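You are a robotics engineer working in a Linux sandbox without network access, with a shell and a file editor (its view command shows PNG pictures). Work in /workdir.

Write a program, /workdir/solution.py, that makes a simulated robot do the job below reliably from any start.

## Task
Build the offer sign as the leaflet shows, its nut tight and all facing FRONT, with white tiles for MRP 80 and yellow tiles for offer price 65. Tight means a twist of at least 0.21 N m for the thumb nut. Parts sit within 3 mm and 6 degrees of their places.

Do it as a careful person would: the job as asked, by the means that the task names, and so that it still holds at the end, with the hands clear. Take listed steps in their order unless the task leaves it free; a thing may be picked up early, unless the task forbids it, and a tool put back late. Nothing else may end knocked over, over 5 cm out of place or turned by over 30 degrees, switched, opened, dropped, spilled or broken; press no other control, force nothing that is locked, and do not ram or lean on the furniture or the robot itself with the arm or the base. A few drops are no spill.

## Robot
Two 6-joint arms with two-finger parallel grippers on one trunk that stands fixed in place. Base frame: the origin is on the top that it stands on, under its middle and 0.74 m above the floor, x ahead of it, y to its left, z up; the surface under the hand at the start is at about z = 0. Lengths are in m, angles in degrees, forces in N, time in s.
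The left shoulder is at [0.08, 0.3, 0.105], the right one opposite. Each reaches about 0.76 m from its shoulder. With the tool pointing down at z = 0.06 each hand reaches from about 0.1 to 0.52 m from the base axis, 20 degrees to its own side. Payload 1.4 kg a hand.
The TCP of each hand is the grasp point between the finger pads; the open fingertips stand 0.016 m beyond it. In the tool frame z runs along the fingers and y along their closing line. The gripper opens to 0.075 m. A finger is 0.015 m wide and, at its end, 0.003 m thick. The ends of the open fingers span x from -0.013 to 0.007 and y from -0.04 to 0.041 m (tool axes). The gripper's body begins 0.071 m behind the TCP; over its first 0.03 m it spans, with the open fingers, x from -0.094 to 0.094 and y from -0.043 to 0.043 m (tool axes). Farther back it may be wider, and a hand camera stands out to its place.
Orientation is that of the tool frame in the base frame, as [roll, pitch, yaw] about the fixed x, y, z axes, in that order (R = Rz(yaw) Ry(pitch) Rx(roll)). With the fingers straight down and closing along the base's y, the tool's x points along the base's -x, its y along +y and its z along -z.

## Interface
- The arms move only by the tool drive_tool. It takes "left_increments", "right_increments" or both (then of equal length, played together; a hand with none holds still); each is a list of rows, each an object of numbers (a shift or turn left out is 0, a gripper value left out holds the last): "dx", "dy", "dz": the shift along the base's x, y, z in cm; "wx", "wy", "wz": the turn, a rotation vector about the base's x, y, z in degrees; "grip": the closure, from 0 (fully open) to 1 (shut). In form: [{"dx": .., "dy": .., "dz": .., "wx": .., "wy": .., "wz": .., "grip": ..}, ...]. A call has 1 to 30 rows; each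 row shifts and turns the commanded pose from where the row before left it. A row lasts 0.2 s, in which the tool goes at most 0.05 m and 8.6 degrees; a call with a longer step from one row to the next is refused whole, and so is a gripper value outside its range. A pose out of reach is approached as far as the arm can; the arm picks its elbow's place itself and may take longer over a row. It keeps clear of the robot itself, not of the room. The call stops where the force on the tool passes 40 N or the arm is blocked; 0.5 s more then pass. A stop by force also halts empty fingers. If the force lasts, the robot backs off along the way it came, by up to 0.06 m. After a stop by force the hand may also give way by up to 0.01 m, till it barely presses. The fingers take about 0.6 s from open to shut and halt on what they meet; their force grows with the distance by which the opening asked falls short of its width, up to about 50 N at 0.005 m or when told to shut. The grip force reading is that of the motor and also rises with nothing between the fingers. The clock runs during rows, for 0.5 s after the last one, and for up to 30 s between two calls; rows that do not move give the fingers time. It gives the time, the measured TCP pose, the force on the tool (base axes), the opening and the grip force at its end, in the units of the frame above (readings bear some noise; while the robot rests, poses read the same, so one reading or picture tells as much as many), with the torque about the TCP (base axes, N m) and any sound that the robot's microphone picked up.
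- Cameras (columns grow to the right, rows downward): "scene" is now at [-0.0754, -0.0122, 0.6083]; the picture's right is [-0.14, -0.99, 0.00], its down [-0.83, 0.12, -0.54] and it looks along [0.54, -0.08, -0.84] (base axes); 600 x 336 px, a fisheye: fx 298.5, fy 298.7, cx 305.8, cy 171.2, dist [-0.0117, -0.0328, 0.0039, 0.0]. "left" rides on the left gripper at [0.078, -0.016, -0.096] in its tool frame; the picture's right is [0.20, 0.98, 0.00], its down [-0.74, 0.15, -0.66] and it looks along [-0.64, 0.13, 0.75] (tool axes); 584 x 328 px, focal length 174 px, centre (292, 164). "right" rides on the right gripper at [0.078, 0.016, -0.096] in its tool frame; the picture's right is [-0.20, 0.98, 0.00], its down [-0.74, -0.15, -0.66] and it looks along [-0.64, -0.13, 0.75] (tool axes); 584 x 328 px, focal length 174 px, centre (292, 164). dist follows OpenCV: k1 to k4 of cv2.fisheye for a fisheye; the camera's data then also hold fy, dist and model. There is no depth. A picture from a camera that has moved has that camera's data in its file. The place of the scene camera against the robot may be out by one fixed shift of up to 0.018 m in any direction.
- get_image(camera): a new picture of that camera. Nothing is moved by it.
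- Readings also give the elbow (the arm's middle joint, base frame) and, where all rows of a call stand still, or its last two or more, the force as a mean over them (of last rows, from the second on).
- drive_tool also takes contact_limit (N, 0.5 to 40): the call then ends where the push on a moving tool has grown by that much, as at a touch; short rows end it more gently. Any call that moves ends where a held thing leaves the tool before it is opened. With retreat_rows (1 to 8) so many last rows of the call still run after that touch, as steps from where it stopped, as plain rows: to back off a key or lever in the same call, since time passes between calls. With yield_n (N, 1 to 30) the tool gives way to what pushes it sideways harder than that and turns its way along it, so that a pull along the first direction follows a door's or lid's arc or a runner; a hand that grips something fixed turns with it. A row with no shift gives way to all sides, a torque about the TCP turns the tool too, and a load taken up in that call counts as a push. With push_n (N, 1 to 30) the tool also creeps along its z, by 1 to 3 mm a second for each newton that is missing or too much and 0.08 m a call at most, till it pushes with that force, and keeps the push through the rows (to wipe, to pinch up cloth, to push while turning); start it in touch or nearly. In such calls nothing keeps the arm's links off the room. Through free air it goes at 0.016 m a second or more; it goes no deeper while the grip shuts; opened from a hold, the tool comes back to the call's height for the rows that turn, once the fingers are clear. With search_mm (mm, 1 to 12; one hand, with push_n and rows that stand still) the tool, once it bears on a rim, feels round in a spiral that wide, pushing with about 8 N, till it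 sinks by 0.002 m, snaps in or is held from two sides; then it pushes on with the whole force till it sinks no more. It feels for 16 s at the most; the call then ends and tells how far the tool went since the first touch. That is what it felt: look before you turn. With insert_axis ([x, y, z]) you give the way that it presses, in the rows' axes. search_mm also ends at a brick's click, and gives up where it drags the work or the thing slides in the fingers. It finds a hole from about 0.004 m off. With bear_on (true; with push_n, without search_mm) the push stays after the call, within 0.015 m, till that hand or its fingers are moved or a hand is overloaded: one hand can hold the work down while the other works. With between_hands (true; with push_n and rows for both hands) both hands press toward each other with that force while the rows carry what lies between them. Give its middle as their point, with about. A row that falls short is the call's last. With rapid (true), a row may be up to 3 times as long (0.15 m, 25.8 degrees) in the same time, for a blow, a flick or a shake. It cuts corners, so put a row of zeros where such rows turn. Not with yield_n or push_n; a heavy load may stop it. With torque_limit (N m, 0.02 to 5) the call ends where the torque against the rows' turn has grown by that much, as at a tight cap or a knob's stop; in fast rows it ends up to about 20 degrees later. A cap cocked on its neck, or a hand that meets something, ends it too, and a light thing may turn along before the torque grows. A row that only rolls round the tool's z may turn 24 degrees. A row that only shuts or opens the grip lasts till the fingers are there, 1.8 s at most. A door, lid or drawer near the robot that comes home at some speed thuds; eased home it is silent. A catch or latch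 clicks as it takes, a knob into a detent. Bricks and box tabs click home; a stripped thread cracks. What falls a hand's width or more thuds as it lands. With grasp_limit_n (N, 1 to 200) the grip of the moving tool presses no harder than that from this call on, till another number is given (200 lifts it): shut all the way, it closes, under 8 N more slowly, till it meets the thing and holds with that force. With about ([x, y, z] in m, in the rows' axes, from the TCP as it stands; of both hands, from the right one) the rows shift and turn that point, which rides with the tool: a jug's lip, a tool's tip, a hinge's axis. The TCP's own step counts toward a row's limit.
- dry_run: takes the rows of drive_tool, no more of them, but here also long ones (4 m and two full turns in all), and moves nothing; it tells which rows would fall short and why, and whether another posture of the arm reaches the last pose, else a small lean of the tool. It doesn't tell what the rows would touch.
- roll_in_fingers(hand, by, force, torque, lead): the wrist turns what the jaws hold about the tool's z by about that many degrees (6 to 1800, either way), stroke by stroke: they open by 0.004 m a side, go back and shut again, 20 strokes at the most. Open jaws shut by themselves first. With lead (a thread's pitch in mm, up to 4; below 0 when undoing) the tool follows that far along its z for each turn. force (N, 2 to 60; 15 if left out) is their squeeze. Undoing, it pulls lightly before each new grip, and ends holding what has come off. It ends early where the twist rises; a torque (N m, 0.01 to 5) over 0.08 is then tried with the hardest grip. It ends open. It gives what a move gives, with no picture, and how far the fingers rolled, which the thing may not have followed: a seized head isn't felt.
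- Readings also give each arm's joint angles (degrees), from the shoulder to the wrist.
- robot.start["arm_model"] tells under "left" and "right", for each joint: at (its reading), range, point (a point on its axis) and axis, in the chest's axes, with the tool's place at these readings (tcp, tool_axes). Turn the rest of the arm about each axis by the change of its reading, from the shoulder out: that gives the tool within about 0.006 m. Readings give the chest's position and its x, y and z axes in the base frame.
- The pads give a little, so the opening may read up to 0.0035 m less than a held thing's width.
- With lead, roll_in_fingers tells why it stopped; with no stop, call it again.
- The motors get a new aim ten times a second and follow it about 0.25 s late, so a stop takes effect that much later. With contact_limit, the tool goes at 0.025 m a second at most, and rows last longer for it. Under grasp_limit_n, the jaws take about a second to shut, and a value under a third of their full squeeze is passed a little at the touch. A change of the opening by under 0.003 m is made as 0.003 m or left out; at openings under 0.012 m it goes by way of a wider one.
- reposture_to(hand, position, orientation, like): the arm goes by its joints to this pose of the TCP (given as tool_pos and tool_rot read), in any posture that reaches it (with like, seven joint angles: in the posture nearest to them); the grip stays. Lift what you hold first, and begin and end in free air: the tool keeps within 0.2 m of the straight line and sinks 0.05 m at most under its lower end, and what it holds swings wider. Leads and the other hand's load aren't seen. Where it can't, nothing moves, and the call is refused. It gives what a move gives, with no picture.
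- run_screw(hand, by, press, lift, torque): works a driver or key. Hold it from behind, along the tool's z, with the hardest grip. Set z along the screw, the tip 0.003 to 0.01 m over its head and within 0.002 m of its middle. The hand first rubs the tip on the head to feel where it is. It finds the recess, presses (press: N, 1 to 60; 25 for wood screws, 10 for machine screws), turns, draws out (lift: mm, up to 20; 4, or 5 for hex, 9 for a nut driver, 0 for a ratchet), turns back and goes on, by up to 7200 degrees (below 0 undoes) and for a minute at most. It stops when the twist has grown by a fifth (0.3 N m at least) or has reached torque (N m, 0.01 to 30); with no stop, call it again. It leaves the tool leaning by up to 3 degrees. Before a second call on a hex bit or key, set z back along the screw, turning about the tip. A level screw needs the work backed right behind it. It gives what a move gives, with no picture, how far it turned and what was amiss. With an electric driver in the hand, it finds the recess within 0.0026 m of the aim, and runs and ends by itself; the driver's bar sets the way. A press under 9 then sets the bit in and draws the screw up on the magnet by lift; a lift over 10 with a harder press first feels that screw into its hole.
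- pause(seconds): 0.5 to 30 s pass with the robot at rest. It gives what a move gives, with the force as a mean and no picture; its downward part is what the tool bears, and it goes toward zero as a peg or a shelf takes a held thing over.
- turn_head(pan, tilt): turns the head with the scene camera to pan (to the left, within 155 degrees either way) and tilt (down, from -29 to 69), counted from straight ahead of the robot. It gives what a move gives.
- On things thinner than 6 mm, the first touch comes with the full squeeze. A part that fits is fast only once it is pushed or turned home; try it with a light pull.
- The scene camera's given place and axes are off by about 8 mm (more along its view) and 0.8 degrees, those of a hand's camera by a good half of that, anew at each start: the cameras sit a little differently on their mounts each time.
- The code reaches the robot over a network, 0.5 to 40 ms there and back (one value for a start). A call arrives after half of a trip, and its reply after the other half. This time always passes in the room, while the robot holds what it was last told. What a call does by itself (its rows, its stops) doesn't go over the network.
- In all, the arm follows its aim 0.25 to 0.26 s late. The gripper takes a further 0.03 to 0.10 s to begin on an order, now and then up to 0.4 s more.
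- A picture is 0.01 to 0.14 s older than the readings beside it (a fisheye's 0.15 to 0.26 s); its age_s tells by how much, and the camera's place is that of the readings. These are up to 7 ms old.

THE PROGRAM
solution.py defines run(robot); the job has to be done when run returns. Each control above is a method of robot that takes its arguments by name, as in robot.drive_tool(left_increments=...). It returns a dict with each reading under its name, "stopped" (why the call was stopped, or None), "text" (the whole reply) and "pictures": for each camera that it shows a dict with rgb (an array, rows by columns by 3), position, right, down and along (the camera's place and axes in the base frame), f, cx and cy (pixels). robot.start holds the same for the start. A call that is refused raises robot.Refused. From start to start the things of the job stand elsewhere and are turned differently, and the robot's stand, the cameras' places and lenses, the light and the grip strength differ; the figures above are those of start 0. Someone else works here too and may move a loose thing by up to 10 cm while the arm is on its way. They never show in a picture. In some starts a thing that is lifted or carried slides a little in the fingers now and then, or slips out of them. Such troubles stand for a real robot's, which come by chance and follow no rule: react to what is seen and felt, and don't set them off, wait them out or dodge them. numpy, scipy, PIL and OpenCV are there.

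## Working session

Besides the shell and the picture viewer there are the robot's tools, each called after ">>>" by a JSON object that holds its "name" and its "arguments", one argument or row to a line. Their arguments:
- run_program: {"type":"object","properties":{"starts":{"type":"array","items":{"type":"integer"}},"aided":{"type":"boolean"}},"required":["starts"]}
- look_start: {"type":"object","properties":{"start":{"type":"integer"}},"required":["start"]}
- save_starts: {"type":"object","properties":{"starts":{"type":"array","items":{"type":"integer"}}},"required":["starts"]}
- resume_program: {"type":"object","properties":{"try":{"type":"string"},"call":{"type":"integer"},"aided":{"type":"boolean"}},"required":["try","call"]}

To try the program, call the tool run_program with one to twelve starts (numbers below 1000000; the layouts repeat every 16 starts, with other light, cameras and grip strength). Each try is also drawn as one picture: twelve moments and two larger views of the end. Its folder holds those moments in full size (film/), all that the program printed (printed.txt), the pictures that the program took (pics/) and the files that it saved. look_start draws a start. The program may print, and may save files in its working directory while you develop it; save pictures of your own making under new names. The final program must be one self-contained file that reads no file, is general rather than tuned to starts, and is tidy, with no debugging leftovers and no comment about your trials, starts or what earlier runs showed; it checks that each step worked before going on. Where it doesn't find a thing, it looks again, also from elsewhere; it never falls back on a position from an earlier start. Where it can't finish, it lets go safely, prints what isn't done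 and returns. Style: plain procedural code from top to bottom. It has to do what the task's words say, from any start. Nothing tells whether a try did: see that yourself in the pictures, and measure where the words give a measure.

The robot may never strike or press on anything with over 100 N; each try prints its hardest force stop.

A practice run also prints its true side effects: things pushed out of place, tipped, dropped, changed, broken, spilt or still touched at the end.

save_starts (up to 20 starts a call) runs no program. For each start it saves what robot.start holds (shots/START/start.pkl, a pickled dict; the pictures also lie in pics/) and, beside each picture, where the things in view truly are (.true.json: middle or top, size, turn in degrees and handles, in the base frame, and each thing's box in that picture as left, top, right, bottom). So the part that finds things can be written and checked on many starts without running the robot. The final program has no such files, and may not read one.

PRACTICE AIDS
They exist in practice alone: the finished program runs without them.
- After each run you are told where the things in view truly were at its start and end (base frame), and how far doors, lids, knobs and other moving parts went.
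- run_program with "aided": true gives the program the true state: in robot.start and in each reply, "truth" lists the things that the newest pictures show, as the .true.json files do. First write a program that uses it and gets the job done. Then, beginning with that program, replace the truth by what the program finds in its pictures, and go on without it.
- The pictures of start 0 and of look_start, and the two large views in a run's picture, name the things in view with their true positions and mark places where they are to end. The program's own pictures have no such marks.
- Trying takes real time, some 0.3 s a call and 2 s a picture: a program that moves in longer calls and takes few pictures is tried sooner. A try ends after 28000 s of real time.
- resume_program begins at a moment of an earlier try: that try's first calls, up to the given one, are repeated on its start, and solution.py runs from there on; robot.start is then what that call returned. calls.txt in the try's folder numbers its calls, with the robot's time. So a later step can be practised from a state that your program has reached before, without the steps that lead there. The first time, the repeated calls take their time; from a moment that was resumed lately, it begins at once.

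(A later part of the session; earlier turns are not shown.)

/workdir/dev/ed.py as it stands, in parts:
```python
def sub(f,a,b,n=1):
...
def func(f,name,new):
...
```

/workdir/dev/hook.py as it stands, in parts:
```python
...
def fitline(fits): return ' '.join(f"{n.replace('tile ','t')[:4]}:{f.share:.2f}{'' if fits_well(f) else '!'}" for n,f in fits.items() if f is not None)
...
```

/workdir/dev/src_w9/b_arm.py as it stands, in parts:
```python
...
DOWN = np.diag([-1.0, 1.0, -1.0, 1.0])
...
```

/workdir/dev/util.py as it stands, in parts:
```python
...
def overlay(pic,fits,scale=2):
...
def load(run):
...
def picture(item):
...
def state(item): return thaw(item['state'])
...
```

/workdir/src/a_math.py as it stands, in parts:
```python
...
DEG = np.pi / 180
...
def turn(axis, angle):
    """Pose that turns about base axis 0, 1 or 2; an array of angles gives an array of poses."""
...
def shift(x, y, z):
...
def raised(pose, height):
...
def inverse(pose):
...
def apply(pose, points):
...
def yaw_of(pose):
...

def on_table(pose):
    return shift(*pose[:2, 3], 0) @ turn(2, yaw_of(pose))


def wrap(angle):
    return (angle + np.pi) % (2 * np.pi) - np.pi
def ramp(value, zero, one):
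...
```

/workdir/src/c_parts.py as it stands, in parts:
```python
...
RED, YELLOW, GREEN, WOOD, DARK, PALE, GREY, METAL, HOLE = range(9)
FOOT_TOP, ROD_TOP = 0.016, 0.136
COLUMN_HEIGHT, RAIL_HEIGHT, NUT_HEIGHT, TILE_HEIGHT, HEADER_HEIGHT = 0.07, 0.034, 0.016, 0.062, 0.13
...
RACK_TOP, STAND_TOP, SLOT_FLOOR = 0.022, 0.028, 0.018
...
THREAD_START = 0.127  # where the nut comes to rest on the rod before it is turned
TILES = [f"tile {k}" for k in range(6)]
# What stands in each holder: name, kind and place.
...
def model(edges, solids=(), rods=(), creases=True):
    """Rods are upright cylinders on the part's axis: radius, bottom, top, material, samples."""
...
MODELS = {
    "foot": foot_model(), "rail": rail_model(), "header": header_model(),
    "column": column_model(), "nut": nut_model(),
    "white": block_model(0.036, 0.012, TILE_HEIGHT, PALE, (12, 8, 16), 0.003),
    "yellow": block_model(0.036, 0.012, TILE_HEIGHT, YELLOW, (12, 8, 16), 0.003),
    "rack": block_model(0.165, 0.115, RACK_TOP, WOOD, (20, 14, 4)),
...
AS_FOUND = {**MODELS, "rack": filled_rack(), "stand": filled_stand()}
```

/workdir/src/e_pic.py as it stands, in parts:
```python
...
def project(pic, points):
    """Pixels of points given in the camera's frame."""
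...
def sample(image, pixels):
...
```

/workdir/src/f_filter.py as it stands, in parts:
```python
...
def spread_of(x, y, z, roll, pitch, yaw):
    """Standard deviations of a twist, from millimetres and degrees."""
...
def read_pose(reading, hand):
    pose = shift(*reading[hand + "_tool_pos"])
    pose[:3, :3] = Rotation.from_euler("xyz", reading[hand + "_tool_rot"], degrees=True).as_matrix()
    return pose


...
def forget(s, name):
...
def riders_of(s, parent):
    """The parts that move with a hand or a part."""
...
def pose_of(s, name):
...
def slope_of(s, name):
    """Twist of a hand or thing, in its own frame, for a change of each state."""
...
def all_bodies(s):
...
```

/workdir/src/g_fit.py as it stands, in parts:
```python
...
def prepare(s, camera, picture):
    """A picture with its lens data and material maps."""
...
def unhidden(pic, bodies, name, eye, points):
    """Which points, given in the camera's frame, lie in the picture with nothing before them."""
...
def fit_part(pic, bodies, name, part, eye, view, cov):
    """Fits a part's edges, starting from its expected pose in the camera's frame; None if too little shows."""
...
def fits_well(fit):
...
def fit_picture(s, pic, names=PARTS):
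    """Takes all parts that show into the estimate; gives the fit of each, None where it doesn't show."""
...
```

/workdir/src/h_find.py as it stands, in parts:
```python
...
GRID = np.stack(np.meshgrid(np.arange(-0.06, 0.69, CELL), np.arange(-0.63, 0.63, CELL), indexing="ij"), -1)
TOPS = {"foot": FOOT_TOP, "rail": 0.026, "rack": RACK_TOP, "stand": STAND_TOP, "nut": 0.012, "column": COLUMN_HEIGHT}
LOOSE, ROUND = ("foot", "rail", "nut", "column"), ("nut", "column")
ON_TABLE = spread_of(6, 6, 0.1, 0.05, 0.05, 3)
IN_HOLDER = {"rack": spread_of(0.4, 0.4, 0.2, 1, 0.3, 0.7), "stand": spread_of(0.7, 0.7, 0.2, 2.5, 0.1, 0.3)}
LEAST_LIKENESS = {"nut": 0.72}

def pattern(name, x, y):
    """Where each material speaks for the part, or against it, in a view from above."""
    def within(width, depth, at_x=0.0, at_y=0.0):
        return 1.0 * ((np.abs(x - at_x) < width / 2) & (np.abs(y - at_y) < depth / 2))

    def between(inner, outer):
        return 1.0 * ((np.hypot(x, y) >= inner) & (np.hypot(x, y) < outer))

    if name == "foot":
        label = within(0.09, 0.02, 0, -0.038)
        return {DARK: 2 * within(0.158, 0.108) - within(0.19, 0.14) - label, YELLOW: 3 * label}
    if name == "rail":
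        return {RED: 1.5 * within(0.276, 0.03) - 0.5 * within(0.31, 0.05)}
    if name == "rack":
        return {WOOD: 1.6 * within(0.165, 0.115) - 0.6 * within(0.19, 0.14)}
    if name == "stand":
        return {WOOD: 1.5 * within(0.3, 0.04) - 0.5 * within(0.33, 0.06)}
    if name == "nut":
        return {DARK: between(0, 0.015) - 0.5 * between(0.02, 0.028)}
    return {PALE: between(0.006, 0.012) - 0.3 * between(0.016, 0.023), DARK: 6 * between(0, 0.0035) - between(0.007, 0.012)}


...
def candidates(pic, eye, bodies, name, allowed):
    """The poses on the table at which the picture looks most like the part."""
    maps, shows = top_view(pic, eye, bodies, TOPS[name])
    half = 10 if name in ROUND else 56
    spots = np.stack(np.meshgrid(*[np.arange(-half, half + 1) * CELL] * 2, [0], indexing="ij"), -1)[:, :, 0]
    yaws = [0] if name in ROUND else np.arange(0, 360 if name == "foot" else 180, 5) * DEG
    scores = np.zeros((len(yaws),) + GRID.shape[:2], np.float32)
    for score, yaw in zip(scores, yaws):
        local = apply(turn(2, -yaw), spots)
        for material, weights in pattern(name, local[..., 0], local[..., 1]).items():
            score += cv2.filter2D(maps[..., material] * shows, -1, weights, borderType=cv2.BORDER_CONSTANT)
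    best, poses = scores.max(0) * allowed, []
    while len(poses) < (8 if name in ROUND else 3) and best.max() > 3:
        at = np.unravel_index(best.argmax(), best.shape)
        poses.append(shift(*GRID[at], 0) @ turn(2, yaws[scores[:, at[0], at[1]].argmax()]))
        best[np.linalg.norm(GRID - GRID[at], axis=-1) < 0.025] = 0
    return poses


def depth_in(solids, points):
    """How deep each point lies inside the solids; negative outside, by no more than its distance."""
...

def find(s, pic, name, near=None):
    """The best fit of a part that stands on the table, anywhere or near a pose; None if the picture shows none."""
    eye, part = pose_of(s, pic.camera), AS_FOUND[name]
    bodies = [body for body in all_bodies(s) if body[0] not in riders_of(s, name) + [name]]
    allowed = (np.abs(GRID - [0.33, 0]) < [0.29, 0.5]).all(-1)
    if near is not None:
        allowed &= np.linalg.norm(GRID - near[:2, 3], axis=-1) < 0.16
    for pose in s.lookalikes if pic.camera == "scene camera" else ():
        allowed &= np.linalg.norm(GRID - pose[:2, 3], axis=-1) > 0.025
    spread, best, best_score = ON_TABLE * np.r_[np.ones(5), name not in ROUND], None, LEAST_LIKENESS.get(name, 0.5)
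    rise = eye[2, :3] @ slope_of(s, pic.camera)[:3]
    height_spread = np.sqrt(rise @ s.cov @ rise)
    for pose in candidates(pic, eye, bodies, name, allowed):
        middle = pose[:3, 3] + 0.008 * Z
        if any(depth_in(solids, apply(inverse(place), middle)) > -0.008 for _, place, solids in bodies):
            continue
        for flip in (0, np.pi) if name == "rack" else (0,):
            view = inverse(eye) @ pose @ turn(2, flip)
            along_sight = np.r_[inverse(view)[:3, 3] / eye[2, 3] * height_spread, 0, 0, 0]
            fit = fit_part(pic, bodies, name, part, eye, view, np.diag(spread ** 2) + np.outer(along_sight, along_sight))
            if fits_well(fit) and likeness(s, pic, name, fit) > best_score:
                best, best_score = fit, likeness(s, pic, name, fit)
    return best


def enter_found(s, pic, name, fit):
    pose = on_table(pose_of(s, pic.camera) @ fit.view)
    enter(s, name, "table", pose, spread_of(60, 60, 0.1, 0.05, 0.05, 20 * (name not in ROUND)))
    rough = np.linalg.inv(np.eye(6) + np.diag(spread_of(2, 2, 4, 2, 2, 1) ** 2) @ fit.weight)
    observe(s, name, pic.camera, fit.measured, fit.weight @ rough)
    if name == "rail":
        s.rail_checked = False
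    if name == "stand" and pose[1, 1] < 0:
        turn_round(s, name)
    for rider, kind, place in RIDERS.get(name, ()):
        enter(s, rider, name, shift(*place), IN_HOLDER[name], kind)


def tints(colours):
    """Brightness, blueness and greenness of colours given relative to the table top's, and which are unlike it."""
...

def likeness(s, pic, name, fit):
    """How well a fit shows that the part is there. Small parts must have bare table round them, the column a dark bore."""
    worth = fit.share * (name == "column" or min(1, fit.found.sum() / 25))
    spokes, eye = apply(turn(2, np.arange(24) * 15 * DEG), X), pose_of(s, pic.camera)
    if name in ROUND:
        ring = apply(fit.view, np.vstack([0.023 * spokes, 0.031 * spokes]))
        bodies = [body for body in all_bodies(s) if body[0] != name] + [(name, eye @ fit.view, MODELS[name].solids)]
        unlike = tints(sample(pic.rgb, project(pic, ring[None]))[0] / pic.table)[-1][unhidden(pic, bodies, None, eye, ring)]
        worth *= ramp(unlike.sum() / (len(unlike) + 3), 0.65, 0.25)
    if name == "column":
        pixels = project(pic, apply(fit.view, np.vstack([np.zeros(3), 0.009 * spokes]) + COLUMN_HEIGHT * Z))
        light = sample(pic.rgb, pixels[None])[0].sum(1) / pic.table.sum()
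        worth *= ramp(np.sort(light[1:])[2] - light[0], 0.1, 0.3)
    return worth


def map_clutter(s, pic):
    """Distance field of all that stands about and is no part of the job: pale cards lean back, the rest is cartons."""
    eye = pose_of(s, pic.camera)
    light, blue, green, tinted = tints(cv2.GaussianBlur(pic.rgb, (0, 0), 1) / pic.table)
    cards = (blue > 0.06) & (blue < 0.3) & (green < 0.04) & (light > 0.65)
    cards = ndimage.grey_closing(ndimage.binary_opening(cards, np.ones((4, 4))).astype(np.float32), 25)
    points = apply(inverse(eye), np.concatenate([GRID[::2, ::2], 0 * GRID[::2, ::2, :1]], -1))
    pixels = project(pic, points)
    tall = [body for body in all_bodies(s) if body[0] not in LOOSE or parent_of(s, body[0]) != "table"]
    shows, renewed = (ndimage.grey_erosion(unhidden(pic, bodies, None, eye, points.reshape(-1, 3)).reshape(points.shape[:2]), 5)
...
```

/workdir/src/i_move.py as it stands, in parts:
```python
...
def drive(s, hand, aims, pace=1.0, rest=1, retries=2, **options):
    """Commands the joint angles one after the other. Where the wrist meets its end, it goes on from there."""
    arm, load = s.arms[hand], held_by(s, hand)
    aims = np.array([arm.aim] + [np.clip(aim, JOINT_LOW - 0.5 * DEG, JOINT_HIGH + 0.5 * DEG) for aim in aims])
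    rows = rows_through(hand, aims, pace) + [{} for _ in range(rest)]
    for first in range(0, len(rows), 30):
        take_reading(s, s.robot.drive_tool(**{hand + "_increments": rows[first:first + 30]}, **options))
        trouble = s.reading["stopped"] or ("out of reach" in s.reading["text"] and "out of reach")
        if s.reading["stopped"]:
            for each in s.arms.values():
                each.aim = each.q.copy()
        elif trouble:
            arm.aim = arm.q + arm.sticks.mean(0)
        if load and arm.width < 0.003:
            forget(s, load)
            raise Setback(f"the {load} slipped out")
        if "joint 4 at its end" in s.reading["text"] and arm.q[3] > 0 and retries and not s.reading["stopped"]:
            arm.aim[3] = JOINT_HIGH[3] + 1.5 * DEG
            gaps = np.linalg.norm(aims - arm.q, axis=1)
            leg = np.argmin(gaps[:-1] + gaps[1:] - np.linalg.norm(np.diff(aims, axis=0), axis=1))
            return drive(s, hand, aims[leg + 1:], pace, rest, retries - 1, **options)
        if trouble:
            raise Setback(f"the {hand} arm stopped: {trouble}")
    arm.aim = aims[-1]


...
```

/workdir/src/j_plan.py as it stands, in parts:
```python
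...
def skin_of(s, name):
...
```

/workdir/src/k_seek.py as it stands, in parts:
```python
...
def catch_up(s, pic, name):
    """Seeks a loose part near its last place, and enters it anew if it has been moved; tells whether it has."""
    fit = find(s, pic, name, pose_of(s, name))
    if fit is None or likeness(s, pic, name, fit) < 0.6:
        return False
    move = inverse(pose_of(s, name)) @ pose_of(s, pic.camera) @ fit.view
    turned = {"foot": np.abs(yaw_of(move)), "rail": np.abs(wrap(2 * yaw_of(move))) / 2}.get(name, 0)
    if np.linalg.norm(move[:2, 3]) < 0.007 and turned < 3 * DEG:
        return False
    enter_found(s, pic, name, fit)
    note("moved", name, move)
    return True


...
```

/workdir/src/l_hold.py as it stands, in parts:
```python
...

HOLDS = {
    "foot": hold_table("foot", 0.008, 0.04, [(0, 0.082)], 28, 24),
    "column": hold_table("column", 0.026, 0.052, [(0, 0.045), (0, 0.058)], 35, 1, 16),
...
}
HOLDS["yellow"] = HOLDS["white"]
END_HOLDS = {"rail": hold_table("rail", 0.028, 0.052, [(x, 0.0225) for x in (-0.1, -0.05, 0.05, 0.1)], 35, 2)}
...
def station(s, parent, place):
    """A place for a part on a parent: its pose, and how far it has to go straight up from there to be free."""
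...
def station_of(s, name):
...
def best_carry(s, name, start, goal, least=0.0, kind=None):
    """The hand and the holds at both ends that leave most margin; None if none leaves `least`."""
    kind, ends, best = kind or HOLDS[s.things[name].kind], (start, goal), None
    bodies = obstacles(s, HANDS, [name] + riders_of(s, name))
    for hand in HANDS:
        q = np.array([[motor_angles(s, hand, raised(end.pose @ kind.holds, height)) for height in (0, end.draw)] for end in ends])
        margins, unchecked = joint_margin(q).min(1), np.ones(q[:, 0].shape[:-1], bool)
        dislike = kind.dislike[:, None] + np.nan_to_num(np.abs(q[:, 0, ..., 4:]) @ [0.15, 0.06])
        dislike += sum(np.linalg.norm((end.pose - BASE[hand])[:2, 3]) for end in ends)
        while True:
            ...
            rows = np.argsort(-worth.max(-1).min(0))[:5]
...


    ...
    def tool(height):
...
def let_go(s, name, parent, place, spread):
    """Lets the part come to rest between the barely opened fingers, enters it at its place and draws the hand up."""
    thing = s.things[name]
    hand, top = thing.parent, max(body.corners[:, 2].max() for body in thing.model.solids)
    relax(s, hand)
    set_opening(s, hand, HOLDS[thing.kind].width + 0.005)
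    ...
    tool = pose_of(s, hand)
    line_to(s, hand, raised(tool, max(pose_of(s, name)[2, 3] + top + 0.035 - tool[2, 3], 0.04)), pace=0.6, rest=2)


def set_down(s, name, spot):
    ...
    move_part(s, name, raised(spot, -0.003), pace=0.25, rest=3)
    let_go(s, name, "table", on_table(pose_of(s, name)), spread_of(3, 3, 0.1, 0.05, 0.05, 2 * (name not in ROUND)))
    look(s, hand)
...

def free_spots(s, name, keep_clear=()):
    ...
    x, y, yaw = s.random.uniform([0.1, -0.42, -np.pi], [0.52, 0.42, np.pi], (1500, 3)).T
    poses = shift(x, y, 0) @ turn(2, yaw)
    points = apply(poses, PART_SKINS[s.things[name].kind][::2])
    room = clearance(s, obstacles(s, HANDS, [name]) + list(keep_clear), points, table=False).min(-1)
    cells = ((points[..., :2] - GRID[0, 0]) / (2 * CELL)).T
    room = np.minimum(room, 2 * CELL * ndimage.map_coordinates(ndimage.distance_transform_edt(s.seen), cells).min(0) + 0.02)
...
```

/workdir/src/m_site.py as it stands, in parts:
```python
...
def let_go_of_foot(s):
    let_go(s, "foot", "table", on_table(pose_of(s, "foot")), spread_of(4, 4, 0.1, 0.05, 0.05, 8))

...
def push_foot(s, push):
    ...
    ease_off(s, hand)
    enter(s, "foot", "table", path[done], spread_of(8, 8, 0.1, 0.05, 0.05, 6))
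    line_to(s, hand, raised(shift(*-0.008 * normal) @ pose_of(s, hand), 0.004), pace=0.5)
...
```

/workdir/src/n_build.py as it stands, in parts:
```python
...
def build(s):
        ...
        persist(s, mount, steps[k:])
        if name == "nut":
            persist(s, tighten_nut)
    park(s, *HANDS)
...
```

```bash
cd /workdir/runs; grep -l "slipped out" */notes.txt */printed.txt 2>/dev/null | head -20; for f in $(grep -l "slipped out" */notes.txt); do echo == $f; grep -E "PICK|slipped|SLIDE|lifted" $f | cut -c1-110 | head -14; done
```

```text
027_start10/notes.txt
031_start6/notes.txt
032_start45/notes.txt
032_start50/notes.txt
027_start10/printed.txt
031_start6/printed.txt
032_start45/printed.txt
032_start50/printed.txt
== 027_start10/notes.txt
#23 60s SLIDE right [ 0.  0. 82.  0.  0. 30.] [ 246.7 -179.5    0.    -0.    -0.    16.6]
#44 82s PICK column right 0.803 [  0.    0.   45.   16.5  16.5 -88.9]
#52 89s lifted right F=[-1.1  0.  -4.7] T=[-0.07, -0.09, 0.06] w=25.2
#53 93s SETBACK the right arm stopped: the column slipped out
== 031_start6/notes.txt
#93 117s PICK rail right 1 [  0.    0.   22.5 -11.    0.  179.7]
#104 127s lifted right F=[-0.7 -0.7 -5.2] T=[0.06, -0.1, 0.03] w=28.0
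#141 172s SLIDE left [ 0.  0. 82.  0.  0. 30.] [185.6  69.    0.    0.    0.  -95.7]
#167 200s PICK column left 1 [  0.   0.  58.   0. -35.   0.]
#181 209s lifted left F=[-0.2 -1.2 -4.8] T=[0.05, -0.08, 0.05] w=23.1
#529 490s PICK rail right 1 [  0.    0.   22.5  21.9  -0.  178.7]
#546 500s lifted right F=[-0.8 -0.2 -5. ] T=[0.05, -0.06, 0.09] w=27.6
#548 503s SETBACK the rail slipped out
#555 509s PICK rail left 1 [ 0.   0.  22.5  0.  -7.   0. ]
#574 519s lifted left F=[-3.5  4.8 -4.8] T=[-0.01, -0.05, -0.02] w=27.6
#640 587s PICK nut right 0.781 [  0.    0.   19.5   8.2  19.9 -44.5]
#654 597s lifted right F=[-0.8 -0.9 -3.6] T=[0.0, -0.07, 0.0] w=30.1
#859 871s PICK tile 2 left 0.368 [  0.   0.  53.   0. -35.   0.]
#876 882s lifted left F=[-4.8 13.3 -4.6] T=[-0.13, -0.03, -0.01] w=10.9
== 032_start45/notes.txt
#39 98s SLIDE left [ 0.  0. 82.  0.  0. 30.] [184.6  38.5   0.   -0.   -0.  -58.7]
#98 163s SLIDE left [  0.   0.  82.   0.   0. -15.] [173.6  38.   -0.   -0.    0.  -49.1]
#120 195s PICK column left 1 [  0.   0.  58.   0. -35.   0.]
#129 203s lifted left F=[-0.2  0.4 -5. ] T=[0.01, -0.09, -0.04] w=23.3
#165 247s PICK rail right 1 [ 0.   0.  22.5  0.  14.   0. ]
#180 258s lifted right F=[-1.9  0.5 -4.7] T=[0.01, -0.08, 0.09] w=27.8
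#182 260s SETBACK the rail slipped out
#189 266s PICK rail right 1 [ 0.   0.  22.5  0.  14.   0. ]
#202 275s lifted right F=[-1.   0.1 -4.7] T=[-0.01, -0.08, 0.05] w=27.8
#273 358s PICK nut left 1 [  0.    0.   19.5  -1.4  -6.9 -22.5]
#284 365s lifted left F=[-0.3 -0.1 -4. ] T=[-0.04, -0.1, 0.05] w=30.7
#464 630s PICK tile 2 right 0.338 [  0.    0.   53.   32.8  -0.  177. ]
#474 638s lifted right F=[-0.1  0.  -4.1] T=[-0.04, -0.04, 0.02] w=11.1
#545 693s PICK tile 0 right 1 [  0.    0.   44.   43.5  -0.  174.7]
== 032_start50/notes.txt
#141 176s SLIDE right [   0.    0.   82.   -0.   -0. -150.] [ 164.1 -103.4    0.     0.     0.  -124.5]
#165 202s PICK column right 1 [  0.    0.   58.   20.6 -30.8  65.3]
#176 211s lifted right F=[-0.4 -0.4 -5.6] T=[0.06, -0.05, -0.04] w=24.9
#178 213s SETBACK the column slipped out
#182 218s PICK column right 1 [  0.    0.   58.   20.6 -30.8  65.3]
#192 228s PICK column right 1 [  0.    0.   58.   20.6 -30.8  65.3]
#202 243s PICK column right 1 [  0.    0.   58.   20.6 -30.8  65.3]
#212 254s PICK column right 1 [  0.    0.   58.   20.6 -30.8  65.3]
#222 265s PICK column right 1 [  0.    0.   58.   20.6 -30.8  65.3]
#232 277s PICK column right 1 [  0.    0.   58.   20.6 -30.8  65.3]
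#242 287s PICK column right 1 [  0.    0.   58.   20.6 -30.8  65.3]
```

```bash
cd /workdir/dev; cat > t21.py <<'E'
from util import *
for run,n,h in (('27/10',53,'right'),('31/6',548,'right'),('32/45',182,'right'),('32/50',178,'right')):
    L={it['n']:it for it in load(run)}
    for k in range(n-3,n+1):
        r=L[k]['reply']; a=L[k]['args']
        print(run,k,L[k]['name'],len(a.get(h+'_increments',[])),r.get('time_s'),r.get(h+'_tool_pos'),r.get(h+'_width'),r.get('stopped'))
    print(L[n]['reply']['text'][:420].replace('\n',' | '))
E
python t21.py
```

```text
27/10 50 drive_tool 3 90.9 [0.17, -0.3265, 0.049] 0.0516 None
27/10 51 drive_tool 1 91.8 [0.1701, -0.3261, 0.049] 0.0252 None
27/10 52 drive_tool 6 93.5 [0.1711, -0.3261, 0.0714] 0.0252 None
27/10 53 drive_tool 30 99.2 [0.2411, -0.3371, 0.1968] 0.0 stopped in row 22 (right hand): the held thing left the tool; the commanded pose is now the measured one
time_s: 99.2 | left_tool_pos: [0.3381, 0.4614, 0.3116] | left_tool_rot: [179.6, 46.0, -150.2] | left_wrist_force: [0.3, -0.3, -0.4] | left_ft_torque: [0.01, -0.03, 0.0] | left_width: 0.0751 | left_gripper_force: 0.1 | left_joint angles: [-30.0, -10.2, 0.0, 78.8, 65.4, 90.3, -0.1] | left_elbow: [0.0371, 0.287, 0.365] | right_tool_pos: [0.2411, -0.3371, 0.1968] | right_tool_rot: [-174.3, 19.4, 173.7] | right_wrist_force: [-0.4, -1.1, -1.0] | 
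31/6 545 drive_tool 1 686.5 [0.3852, -0.0984, 0.0205] 0.0276 None
31/6 546 drive_tool 7 688.4 [0.3813, -0.1005, 0.0355] 0.0276 None
31/6 547 reposture_to 0 689.3 [0.3812, -0.1006, 0.035] 0.0276 None
31/6 548 drive_tool 19 691.7 [0.3162, -0.003, 0.1033] 0.0 stopped in row 6 (right hand): the held thing left the tool; the commanded pose is now the measured one
time_s: 691.7 | left_tool_pos: [0.339, 0.4614, 0.3079] | left_tool_rot: [-179.9, 45.6, -149.9] | left_wrist_force: [0.5, -0.6, -1.0] | left_ft_torque: [-0.02, 0.02, 0.01] | left_width: 0.0522 | left_gripper_force: 0.0 | left_joint angles: [-30.2, -10.2, 0.0, 79.7, 65.0, 89.8, 0.0] | left_elbow: [0.037, 0.2859, 0.3649] | right_tool_pos: [0.3162, -0.003, 0.1033] | right_tool_rot: [174.4, 14.0, -106.9] | right_wrist_force: [0.1, -0.2, 0.1] | r
32/45 179 drive_tool 1 277.2 [0.4876, -0.132, 0.0219] 0.0278 None
32/45 180 drive_tool 6 278.9 [0.4834, -0.1329, 0.0349] 0.0278 None
32/45 181 reposture_to 0 279.8 [0.4829, -0.1325, 0.0347] 0.0278 None
32/45 182 drive_tool 22 281.8 [0.4756, -0.1239, 0.1337] 0.0 stopped in row 7 (right hand): the held thing left the tool; the commanded pose is now the measured one
time_s: 281.8 | left_tool_pos: [0.3413, 0.4629, 0.3084] | left_tool_rot: [-179.9, 46.3, -149.8] | left_wrist_force: [-0.3, -1.1, -0.6] | left_ft_torque: [0.0, 0.02, -0.01] | left_width: 0.0522 | left_gripper_force: 0.1 | left_joint angles: [-30.0, -10.2, 0.0, 79.8, 64.1, 90.0, 0.1] | left_elbow: [0.0371, 0.287, 0.3651] | right_tool_pos: [0.4756, -0.1239, 0.1337] | right_tool_rot: [-175.3, -16.5, 86.8] | right_wrist_force: [-4.9, -0.6, 0.0
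32/50 175 drive_tool 1 276.4 [0.261, 0.0059, 0.0527] 0.0249 None
32/50 176 drive_tool 6 278.1 [0.2599, 0.0032, 0.0698] 0.0249 None
32/50 177 reposture_to 0 278.9 [0.26, 0.003, 0.0696] 0.0249 None
32/50 178 drive_tool 14 281.6 [0.2438, -0.0139, 0.1855] 0.0 stopped in row 7 (right hand): the held thing left the tool; the commanded pose is now the measured one
time_s: 281.6 | left_tool_pos: [0.3379, 0.4624, 0.3137] | left_tool_rot: [-180.0, 46.7, -149.7] | left_wrist_force: [-0.7, 0.3, 0.8] | left_ft_torque: [-0.02, 0.03, 0.0] | left_width: 0.075 | left_gripper_force: 0.0 | left_joint angles: [-30.3, -10.6, 0.0, 78.9, 65.0, 90.0, 0.0] | left_elbow: [0.035, 0.2859, 0.365] | right_tool_pos: [0.2438, -0.0139, 0.1855] | right_tool_rot: [-178.5, 31.2, -108.4] | right_wrist_force: [0.7, 0.7, 1.6] | rig
```

```bash
cd /workdir/dev; cat ed.py | head -30; cp -r ../src src_w10; cat > e1.py <<'E'
from ed import *
sub('a_math','''def on_table(pose):
    return shift(*pose[:2, 3], 0) @ turn(2, yaw_of(pose))


''','')
sub('c_parts','''TILES = [''','''LYING = shift(-COLUMN_HEIGHT / 2, 0, 0.013) @ turn(1, np.pi / 2)  # the column on its side, along x
TILES = [''')
sub('h_find','''TOPS = {"foot": FOOT_TOP, "rail": 0.026, "rack": RACK_TOP, "stand": STAND_TOP, "nut": 0.012, "column": COLUMN_HEIGHT}''',
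'''TOPS = {"foot": FOOT_TOP, "rail": 0.026, "rack": RACK_TOP, "stand": STAND_TOP, "nut": 0.012,
        "column": COLUMN_HEIGHT, "lying column": 0.015}''')
sub('h_find','''ON_TABLE = spread_of(6, 6, 0.1, 0.05, 0.05, 3)
''','')
sub('h_find','''def pattern(name, x, y):''','''def lies(pose):
    return abs(pose[2, 2]) < 0.7


def on_table(pose):
    """The nearest pose in which a part stands on the table, or in which the column lies on it."""
    if lies(pose):
        return shift(*apply(pose, COLUMN_HEIGHT / 2 * Z)[:2], 0) @ turn(2, np.arctan2(pose[1, 2], pose[0, 2])) @ LYING
    return shift(*pose[:2, 3], 0) @ turn(2, yaw_of(pose))


def table_spread(name, pose, distance, angle):
    """Spread of a part that may be off along the table top by so many millimetres and degrees."""
    if lies(pose):
        return spread_of(0.3, distance, distance, angle, 0.05, 0)
    return spread_of(distance, distance, 0.1, 0.05, 0.05, angle * (name not in ROUND))


def pattern(name, x, y):''')
sub('h_find','''    if name == "nut":
        return {DARK''','''    if name == "lying column":
        return {GREY: 1.6 * within(0.07, 0.024) - 0.6 * within(0.095, 0.048)}
    if name == "nut":
        return {DARK''')
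sub('h_find','''        best[np.linalg.norm(GRID - GRID[at], axis=-1) < 0.025] = 0
    return poses
''','''        best[np.linalg.norm(GRID - GRID[at], axis=-1) < 0.025] = 0
    return [pose for pose in poses
            if all(depth_in(solids, apply(inverse(place) @ pose, 0.008 * Z)) < -0.008 for _, place, solids in bodies)]
''')
func('h_find','find','''def find(s, pic, name, near=None):
    """The best fit of a part on the table, anywhere or near its last pose; None if the picture shows none."""
    eye, best, best_score = pose_of(s, pic.camera), None, LEAST_LIKENESS.get(name, 0.5)
    bodies = [body for body in all_bodies(s) if body[0] not in riders_of(s, name) + [name]]
    allowed = (np.abs(GRID - [0.33, 0]) < [0.29, 0.5]).all(-1)
    if near is not None:
        allowed &= np.linalg.norm(GRID - near[:2, 3], axis=-1) < 0.16 + 2 * near[2, 3]
    for pose in s.lookalikes if pic.camera == "scene camera" else ():
        allowed &= np.linalg.norm(GRID - pose[:2, 3], axis=-1) > 0.025
    poses = candidates(pic, eye, bodies, name, allowed)
    if name == "rack":
        poses += [pose @ turn(2, np.pi) for pose in poses]
    if name == "column" and near is not None:
        poses += [pose @ LYING for pose in candidates(pic, eye, bodies, "lying column", allowed)]
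    rise = eye[2, :3] @ slope_of(s, pic.camera)[:3]
    for pose in poses:
        view = inverse(eye) @ pose
        along_sight = np.r_[inverse(view)[:3, 3] / eye[2, 3] * np.sqrt(rise @ s.cov @ rise), 0, 0, 0]
        cov = np.diag(table_spread(name, pose, 6, 3) ** 2) + np.outer(along_sight, along_sight)
        fit = fit_part(pic, bodies, name, AS_FOUND[name], eye, view, cov)
        if fits_well(fit) and likeness(s, pic, name, fit) > best_score:
            best, best_score = fit, likeness(s, pic, name, fit)
    return best
''')
sub('h_find','spread_of(60, 60, 0.1, 0.05, 0.05, 20 * (name not in ROUND))','table_spread(name, pose, 60, 20)')
sub('h_find','''    if name in ROUND:
        ring = apply''','''    if lies(eye @ fit.view):
        grey = [sample(pic.maps[..., GREY], project(pic, apply(fit.view @ inverse(LYING), spokes * size + 0.013 * Z)[None])).mean()
                for size in ([0.03, 0.008, 0], [0.055, 0.028, 0])]
        return worth * ramp(grey[0] - grey[1], 0.1, 0.4)
    if name in ROUND:
        ring = apply''')
sub('k_seek','np.linalg.norm(move[:2, 3]) < 0.007','np.linalg.norm(move[:3, 3]) < 0.007')
sub('l_hold','''HOLDS = {
''','''def lying_holds():
    """The holds of a column on its side, by either end. Those that lean far along it can stand it up."""
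    spins = turn(2, np.arange(16) * np.pi / 8)
    spins = np.vstack([spins, raised(turn(0, np.pi), COLUMN_HEIGHT) @ spins])
    holds = np.array([spins @ shift(0.007, 0, z) @ turn(1, lean * DEG) @ DOWN @ turn(2, roll)
                      for z in (0.035, 0.047, 0.059) for lean in (48, 56, 64, 77, 90) for roll in (0, np.pi)])
    return SimpleNamespace(width=0.026, opening=0.044, holds=holds, dislike=np.zeros(len(holds)), hover=np.full(len(holds), 0.06))


HOLDS = {
''')
sub('l_hold','''HOLDS["yellow"] = HOLDS["white"]''','''HOLDS["yellow"], HOLDS["lying column"] = HOLDS["white"], lying_holds()''')
sub('l_hold','''    kind, ends, best = kind or HOLDS[s.things[name].kind], (start, goal), None
''','''    kind, ends, best = kind or HOLDS["lying column" if lies(start.pose) else s.things[name].kind], (start, goal), None
''')
sub('l_hold','''    hand, top = thing.parent, max(body.corners[:, 2].max() for body in thing.model.solids)
''','''    hand = thing.parent
''')
sub('l_hold','max(pose_of(s, name)[2, 3] + top + 0.035 - tool[2, 3], 0.04)','max(skin_of(s, name)[:, 2].max() + 0.035 - tool[2, 3], 0.04)')
sub('l_hold','''on_table(pose_of(s, name)), spread_of(3, 3, 0.1, 0.05, 0.05, 2 * (name not in ROUND)))''','''on_table(pose_of(s, name)), table_spread(name, spot, 3, 2))''')
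sub('l_hold','''    poses = shift(x, y, 0) @ turn(2, yaw)
''','''    poses = shift(x, y, 0) @ turn(2, yaw)
    if lies(pose_of(s, name)):
        poses[::3] = poses[::3] @ LYING
''')
sub('m_site','''    let_go(s, "foot", "table", on_table(pose_of(s, "foot")), spread_of(4, 4, 0.1, 0.05, 0.05, 8))''','''    pose = on_table(pose_of(s, "foot"))
    let_go(s, "foot", "table", pose, table_spread("foot", pose, 4, 8))''')
sub('m_site','''path[done], spread_of(8, 8, 0.1, 0.05, 0.05, 6))''','''path[done], table_spread("foot", path[done], 8, 6))''')
E
python e1.py
cat > t22.py <<'E'
from util import *
import util
util.note=lambda *a:None
old=util.likeness
def lk(s,pic,name,fit):
    v=old(s,pic,name,fit); P=pose_of(s,pic.camera)@fit.view
    print('   ','lying' if lies(P) else 'upright',(apply(P,0.035*Z)*1e3).round(0),f'yaw {np.arctan2(P[1,2],P[0,2])/DEG:.0f}' if lies(P) else '',f'share {fit.share:.2f} len {fit.lengthwise:.2f} like {v:.2f}'); return v
util.likeness=lk
ims=[]
for spec in sys.argv[1].split('+'):
    run,ns=spec.split(':'); L={it['n']:it for it in load(run)}
    for n in map(int,ns.split(',')):
        while L[n]['name']!='get_image': n+=1
        it=L[n]; s=state(it); c,p=picture(it)
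        if 'column' in s.things: forget(s,'column')
        pic=prepare(s,c,p); fits=fit_picture(s,pic)
        tr=[t for t in it['reply'].get('truth',[]) if t['name']=='sign column']
        print(run,n,c,[(np.round(np.array(t['centre'])*1e3),t['yaw']) for t in tr],'last',(s.last_seen['column'][:3,3]*1e3).round())
        t0=time.time(); fit=find(s,pic,'column',s.last_seen['column']); 
        if fit is not None:
            enter_found(s,pic,'column',fit); fits=fit_picture(s,pic,['column']); print('  ->',fitline(fits),(apply(pose_of(s,'column'),0.035*Z)*1e3).round(1),f'{time.time()-t0:.1f}s')
            t0=time.time(); st=station_of(s,'column'); g=station(s,'foot',shift(0,0,FOOT_TOP))
            for nm,goal in (('self',st),('rod',g)):
                cr=best_carry(s,'column',st,goal); print('    ',nm,cr and (cr.hand,round(cr.margin,2)),f'{time.time()-t0:.1f}s')
        ims.append(cv2.resize(overlay(pic,fits,2),(876,492),interpolation=cv2.INTER_AREA))
ims+=[0*ims[0]]*(len(ims)%2)
cv2.imwrite('/workdir/v/a.png',np.vstack([np.hstack(ims[k:k+2]) for k in range(0,len(ims),2)])[...,::-1])
E
python t22.py 32/50:182,192+27/10:56,58 | uniq
```

```text
def sub(f,a,b,n=1):
    f='/workdir/src/'+f.replace('.py','')+'.py' if '/' not in f else f
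    t=open(f).read(); assert a in t,(f,a); open(f,'w').write(t.replace(a,b) if n==0 else t.replace(a,b,n))
def func(f,name,new):
    import re
    f='/workdir/src/'+f.replace('.py','')+'.py' if '/' not in f else f
    t=open(f).read(); m=re.search(r'^def '+name+r'\(.*?(?=\n\n\n|\n*\Z)',t,flags=re.M|re.S); assert m,name
    open(f,'w').write(t[:m.start()]+new.strip('\n')+t[m.end():])
32/50 182 scene [(array([188.,   1.,  12.]), 85.0)] last [241.   2. 133.]
    upright [560. -90.  35.]  share 0.73 len 0.47 like 0.00
    upright [187. 379.  35.]  share 0.57 len 0.47 like 0.00
    upright [158.   4.  35.]  share 0.69 len 0.44 like 0.00
    upright [192. 346.  35.]  share 0.72 len 0.43 like 0.00
    lying [207.   0.  13.] yaw 175 share 0.69 len 0.30 like 0.69
  -> colu:0.69 [208.    0.3  13. ] 0.6s
     self ('right', np.float64(1.0)) 0.1s
     rod ('left', np.float64(0.49)) 0.5s
32/50 192 scene [(array([188.,   1.,  12.]), 85.0)] last [209.  69.   0.]
    upright [158.   4.  35.]  share 0.65 len 0.48 like 0.00
    upright [198.  -0.  35.]  share 0.87 len 0.45 like 0.00
    upright [209.  69.  35.]  share 0.83 len 0.71 like 0.78
    upright [131. -24.  35.]  share 0.61 len 0.26 like 0.00
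    lying [208.   0.  13.] yaw 175 share 0.71 len 0.36 like 0.71
    lying [180.  -2.  13.] yaw 5 share 0.68 len 0.65 like 0.28
    lying [231.  -2.  13.] yaw 175 share 0.48 len 0.28 like 0.44
  -> colu:0.83 [209.3  69.   35. ] 0.7s
     self ('left', np.float64(1.0)) 0.0s
     rod ('right', np.float64(1.0)) 0.1s
27/10 56 scene [(array([ 146., -284.,   12.]), 85.0)] last [ 271. -347.  169.]
    upright [ 583. -197.   35.]  share 0.65 len 0.40 like 0.00
    lying [ 158. -298.   13.] yaw 174 share 0.53 len 0.44 like 0.37
    lying [ 592. -296.   14.] yaw 149 share 0.73 len 0.51 like 0.58
  -> colu:0.84 [ 594.  -295.9   13. ] 0.6s
     self None 0.3s
     rod None 0.5s
27/10 58 right [(array([ 146., -284.,   12.]), 85.0)] last [ 271. -347.  169.]
    upright [ 251. -237.   35.]  share 0.60 len 0.83 like 0.00
    upright [ 154. -287.   35.]  share 0.69 len 0.37 like 0.00
    upright [ 192. -295.   35.]  share 0.56 len 0.16 like 0.00
    upright [ 159. -287.   35.]  share 0.73 len 0.25 like 0.00
    lying [ 149. -286.   13.] yaw 175 share 0.98 len 0.99 like 0.98
  -> colu:0.98 [ 148.8 -286.    13. ] 0.5s
     self None 1.7s
     rod None 2.6s
```

```bash
cd /workdir/dev; cat > t23.py <<'E'
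from util import *
import util
util.note=lambda *a:None
ims=[]
for spec in sys.argv[1].split('+'):
    run,ns=spec.split(':'); L={it['n']:it for it in load(run)}
    for n in map(int,ns.split(',')):
        while L[n]['name']!='get_image': n+=1
        it=L[n]; s=state(it); c,p=picture(it)
        if 'column' in s.things: forget(s,'column')
        pic=prepare(s,c,p); fit_picture(s,pic)
        T=[t for t in it['reply'].get('truth',[]) if t['name']=='sign column'][0]
        px=project(pic,apply(inverse(pose_of(s,pic.camera)),np.array(T['centre']))).astype(int); R=45
        fit=find(s,pic,'column',s.last_seen['column'])
        def crop(im,k=1): return cv2.resize(cv2.getRectSubPix(im.astype(np.uint8),(2*R*k,2*R*k),(float(px[0]*k),float(px[1]*k))),(400,400),interpolation=cv2.INTER_CUBIC)
        ims.append(np.hstack([crop(pic.rgb),crop(overlay(pic,{'c':fit},4),4),crop(np.dstack([pic.maps[...,GREY],pic.maps[...,PALE],pic.maps[...,DARK]])*255)]))
cv2.imwrite('/workdir/v/a.png',np.vstack(ims)[...,::-1])
E
python t23.py 32/50:182,192+27/10:56
```

```text
(no output)
```

View /workdir/v/a.png

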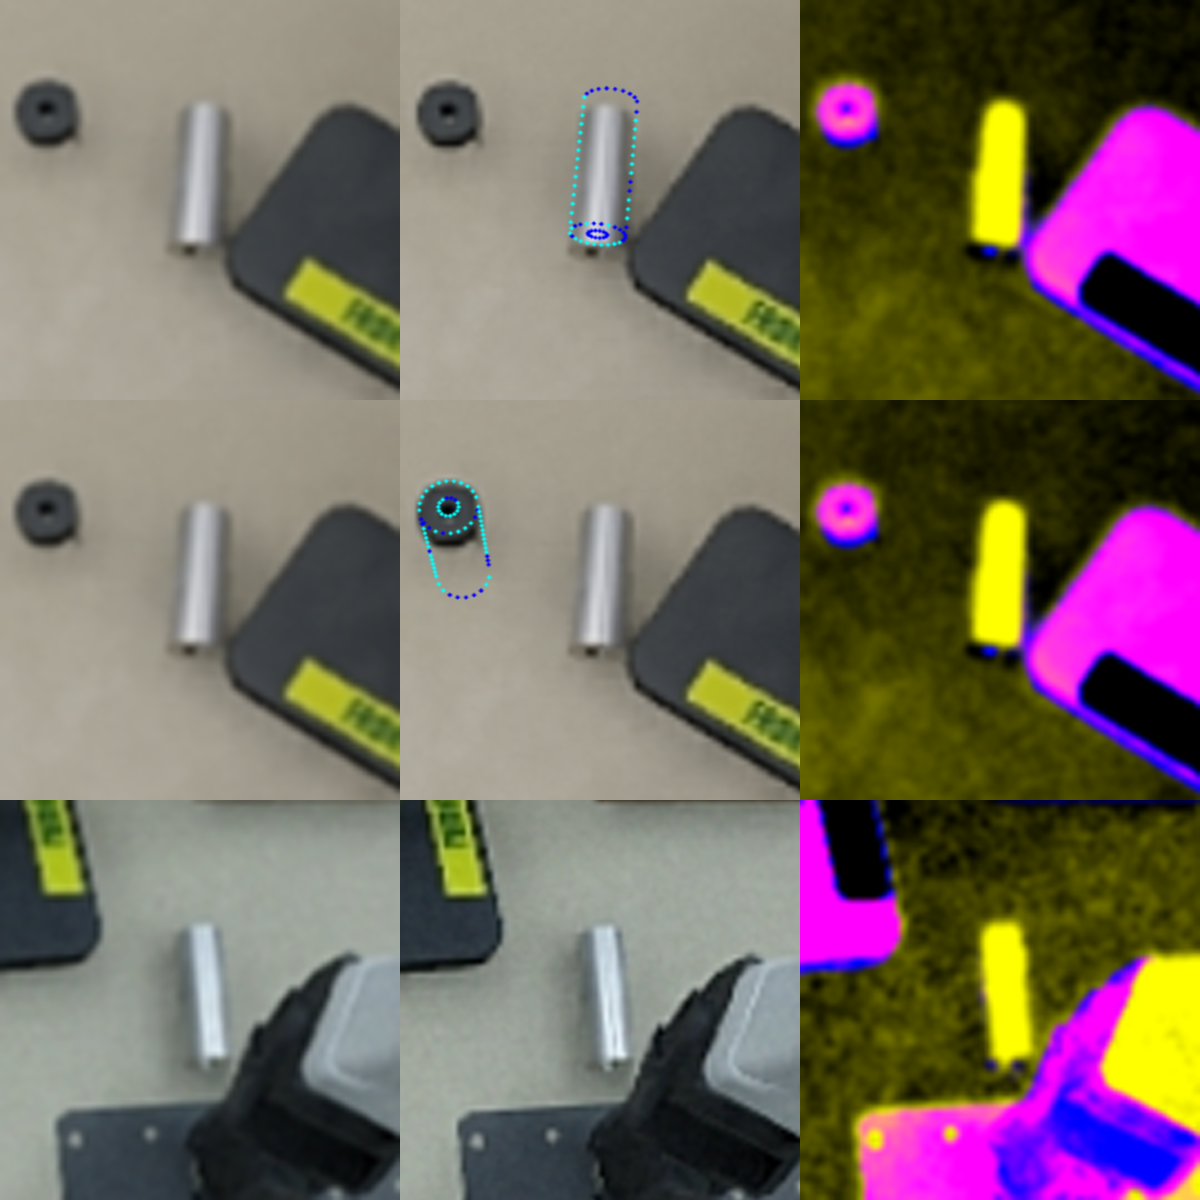

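```bash
cd /workdir/dev; cat t15.py; cat > e2.py <<'E'
from ed import *
sub('h_find','"lying column": 0.015','"lying column": 0.022')
sub('h_find','{GREY: 1.6 * within(0.07, 0.024) - 0.6 * within(0.095, 0.048)}','{PALE: 1.6 * within(0.07, 0.02) - 0.6 * within(0.095, 0.048)}')
func('h_find','likeness','''def likeness(s, pic, name, fit):
    """How well a fit shows that the part is there. Small parts must have bare table round them, the column a dark bore."""
    def colours(image, points):
        return sample(image, project(pic, apply(fit.view, points)[None]))[0]

    def showing(points):
        return points[unhidden(pic, bodies, None, eye, apply(fit.view, points))]

    worth = fit.share * (name == "column" or min(1, fit.found.sum() / 25))
    spokes, eye = apply(turn(2, np.arange(24) * 15 * DEG), X), pose_of(s, pic.camera)
    bodies = [body for body in all_bodies(s) if body[0] != name] + [(name, eye @ fit.view, MODELS[name].solids)]
    if lies(eye @ fit.view):
        back, ring = (apply(inverse(LYING), spokes * size + 0.02 * Z) for size in ([0.028, 0.005, 0], [0.055, 0.028, 0]))
        around = np.r_[colours(pic.maps[..., PALE], np.vstack([ring[:1], showing(ring)])), 0]
        return worth ** 0.5 * ramp(colours(pic.maps[..., PALE], back).mean() - np.percentile(around, 80), 0.1, 0.5)
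    if name in ROUND:
        ring = showing(np.vstack([0.023 * spokes, 0.031 * spokes]))
        unlike = tints(colours(pic.rgb, ring) / pic.table)[-1]
        worth *= ramp(unlike.sum() / (len(unlike) + 3), 0.65, 0.25)
    if name == "column":
        light = colours(pic.rgb, np.vstack([np.zeros(3), 0.009 * spokes]) + COLUMN_HEIGHT * Z).sum(1) / pic.table.sum()
        rim = np.sort(light[1:])[2]
        worth *= ramp(rim - light[0], 0.1, 0.3) * ramp(rim, 0.4, 0.55)
    return worth
''')
E
python e2.py; python t22.py 32/50:182,192+27/10:56,58 | uniq | grep -v "like 0.00"
```

```text
from util import *
def bare_share(s,pic,name,fit,bodies):
    ring=apply(turn(2,np.arange(24)*15*DEG)[:,None],np.outer((0.024,0.032,0.04),X)).reshape(-1,3)
    eye=pose_of(s,pic.camera); pts=apply(fit.view,ring)
    shows=unhidden(pic,bodies+[(name,eye@fit.view,MODELS[name].solids)],None,eye,pts)
    c=sample(cv2.GaussianBlur(pic.rgb,(0,0),1)/pic.table,project(pic,pts)[None])[0]
    light=c.mean(-1)+1e-3; blue,green=(c[...,2]-c[...,0])/light,np.abs(c[...,1]/light-1)
    t=(np.abs(blue)>0.16)|(green>0.07)|(light<0.4)
    return 1-t[shows].mean() if shows.sum()>5 else np.nan, shows.sum()
seen=set()
for d in sorted(glob.glob('/workdir/runs/02[0-9]_start*'))[::-1]:
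    st=d.split('start')[1]
    if st in seen or not os.path.exists(d+'/log.pkl'): continue
    f=open(d+'/log.pkl','rb'); L=[]
    try:
        for _ in range(12): L.append(pickle.load(f))
    except Exception: pass
    pics=[i for i in L if i['name']=='get_image' and i['args']['camera']=='scene']
    if len(pics)<2 or L[0]['n']!=1: continue
    seen.add(st); s=state(pics[1]); T={}
    for i in L: T.update(truth_poses(i['reply'].get('truth')))
    take_reading(s,L[1]['reply']); c,p=picture(pics[0]); pic=prepare(s,'scene',p); off=(pose_of(s,'foot')-T['foot'])[:2,3] if 'foot' in s.things else 0
    line=st
    for name in ROUND:
        eye=pose_of(s,pic.camera); part=AS_FOUND[name]; bodies=[b for b in all_bodies(s) if b[0]!=name]
        allowed=(np.abs(GRID-[0.33,0])<[0.29,0.5]).all(-1); spread=ON_TABLE*np.r_[np.ones(5),0]; line+=' | '+name[:3]
        for pose in candidates(pic,eye,bodies,name,allowed):
            middle=pose[:3,3]+0.008*Z
            if any(depth_in(solids,apply(inverse(place),middle))>-0.008 for _,place,solids in bodies): continue
            view=inverse(eye)@pose; al=np.r_[inverse(view)[:3,3]/eye[2,3]*0.012,0,0,0]
            fit=fit_part(pic,bodies,name,part,eye,view,np.diag(spread**2)+np.outer(al,al))
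            if fits_well(fit) and likeness(pic,name,fit)>0.4:
                true=name in T and np.linalg.norm((pose-T[name])[:2,3]-off)<0.025
                b,n=bare_share(s,pic,name,fit,bodies)
                line+=f" {'T' if true else 'f'}{likeness(pic,name,fit):.2f}/{b:.2f}"+('' if n>40 else f'({n})')
    print(line)
32/50 182 scene [(array([188.,   1.,  12.]), 85.0)] last [241.   2. 133.]
    lying [198.   5.  13.] yaw 1 share 0.51 len 0.75 like 0.72
    lying [224.  -0.  13.] yaw -0 share 0.52 len 0.26 like 0.71
  -> colu:0.55 [198.4   5.7  13. ] 0.7s
     self ('left', np.float64(1.0)) 0.1s
     rod ('left', np.float64(1.0)) 0.2s
32/50 192 scene [(array([188.,   1.,  12.]), 85.0)] last [209.  69.   0.]
    upright [209.  69.  35.]  share 0.83 len 0.71 like 0.09
    lying [198.   5.  13.] yaw 1 share 0.49 len 0.75 like 0.70
    lying [227.  -1.  13.] yaw -0 share 0.53 len 0.30 like 0.71
  -> colu:0.51 [227.5  -0.6  13. ] 0.7s
     self ('right', np.float64(1.0)) 0.1s
     rod ('left', np.float64(0.49)) 0.5s
27/10 56 scene [(array([ 146., -284.,   12.]), 85.0)] last [ 271. -347.  169.]
    lying [ 147. -281.   13.] yaw -0 share 0.72 len 0.97 like 0.85
  -> colu:0.76 [ 146.  -280.7   13. ] 0.6s
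     self None 1.7s
     rod None 2.6s
27/10 58 right [(array([ 146., -284.,   12.]), 85.0)] last [ 271. -347.  169.]
    lying [ 139. -289.   13.] yaw 2 share 0.48 len 0.22 like 0.69
  -> colu:0.41! [ 138.5 -288.9   13. ] 0.5s
     self None 1.7s
     rod None 2.7s
```

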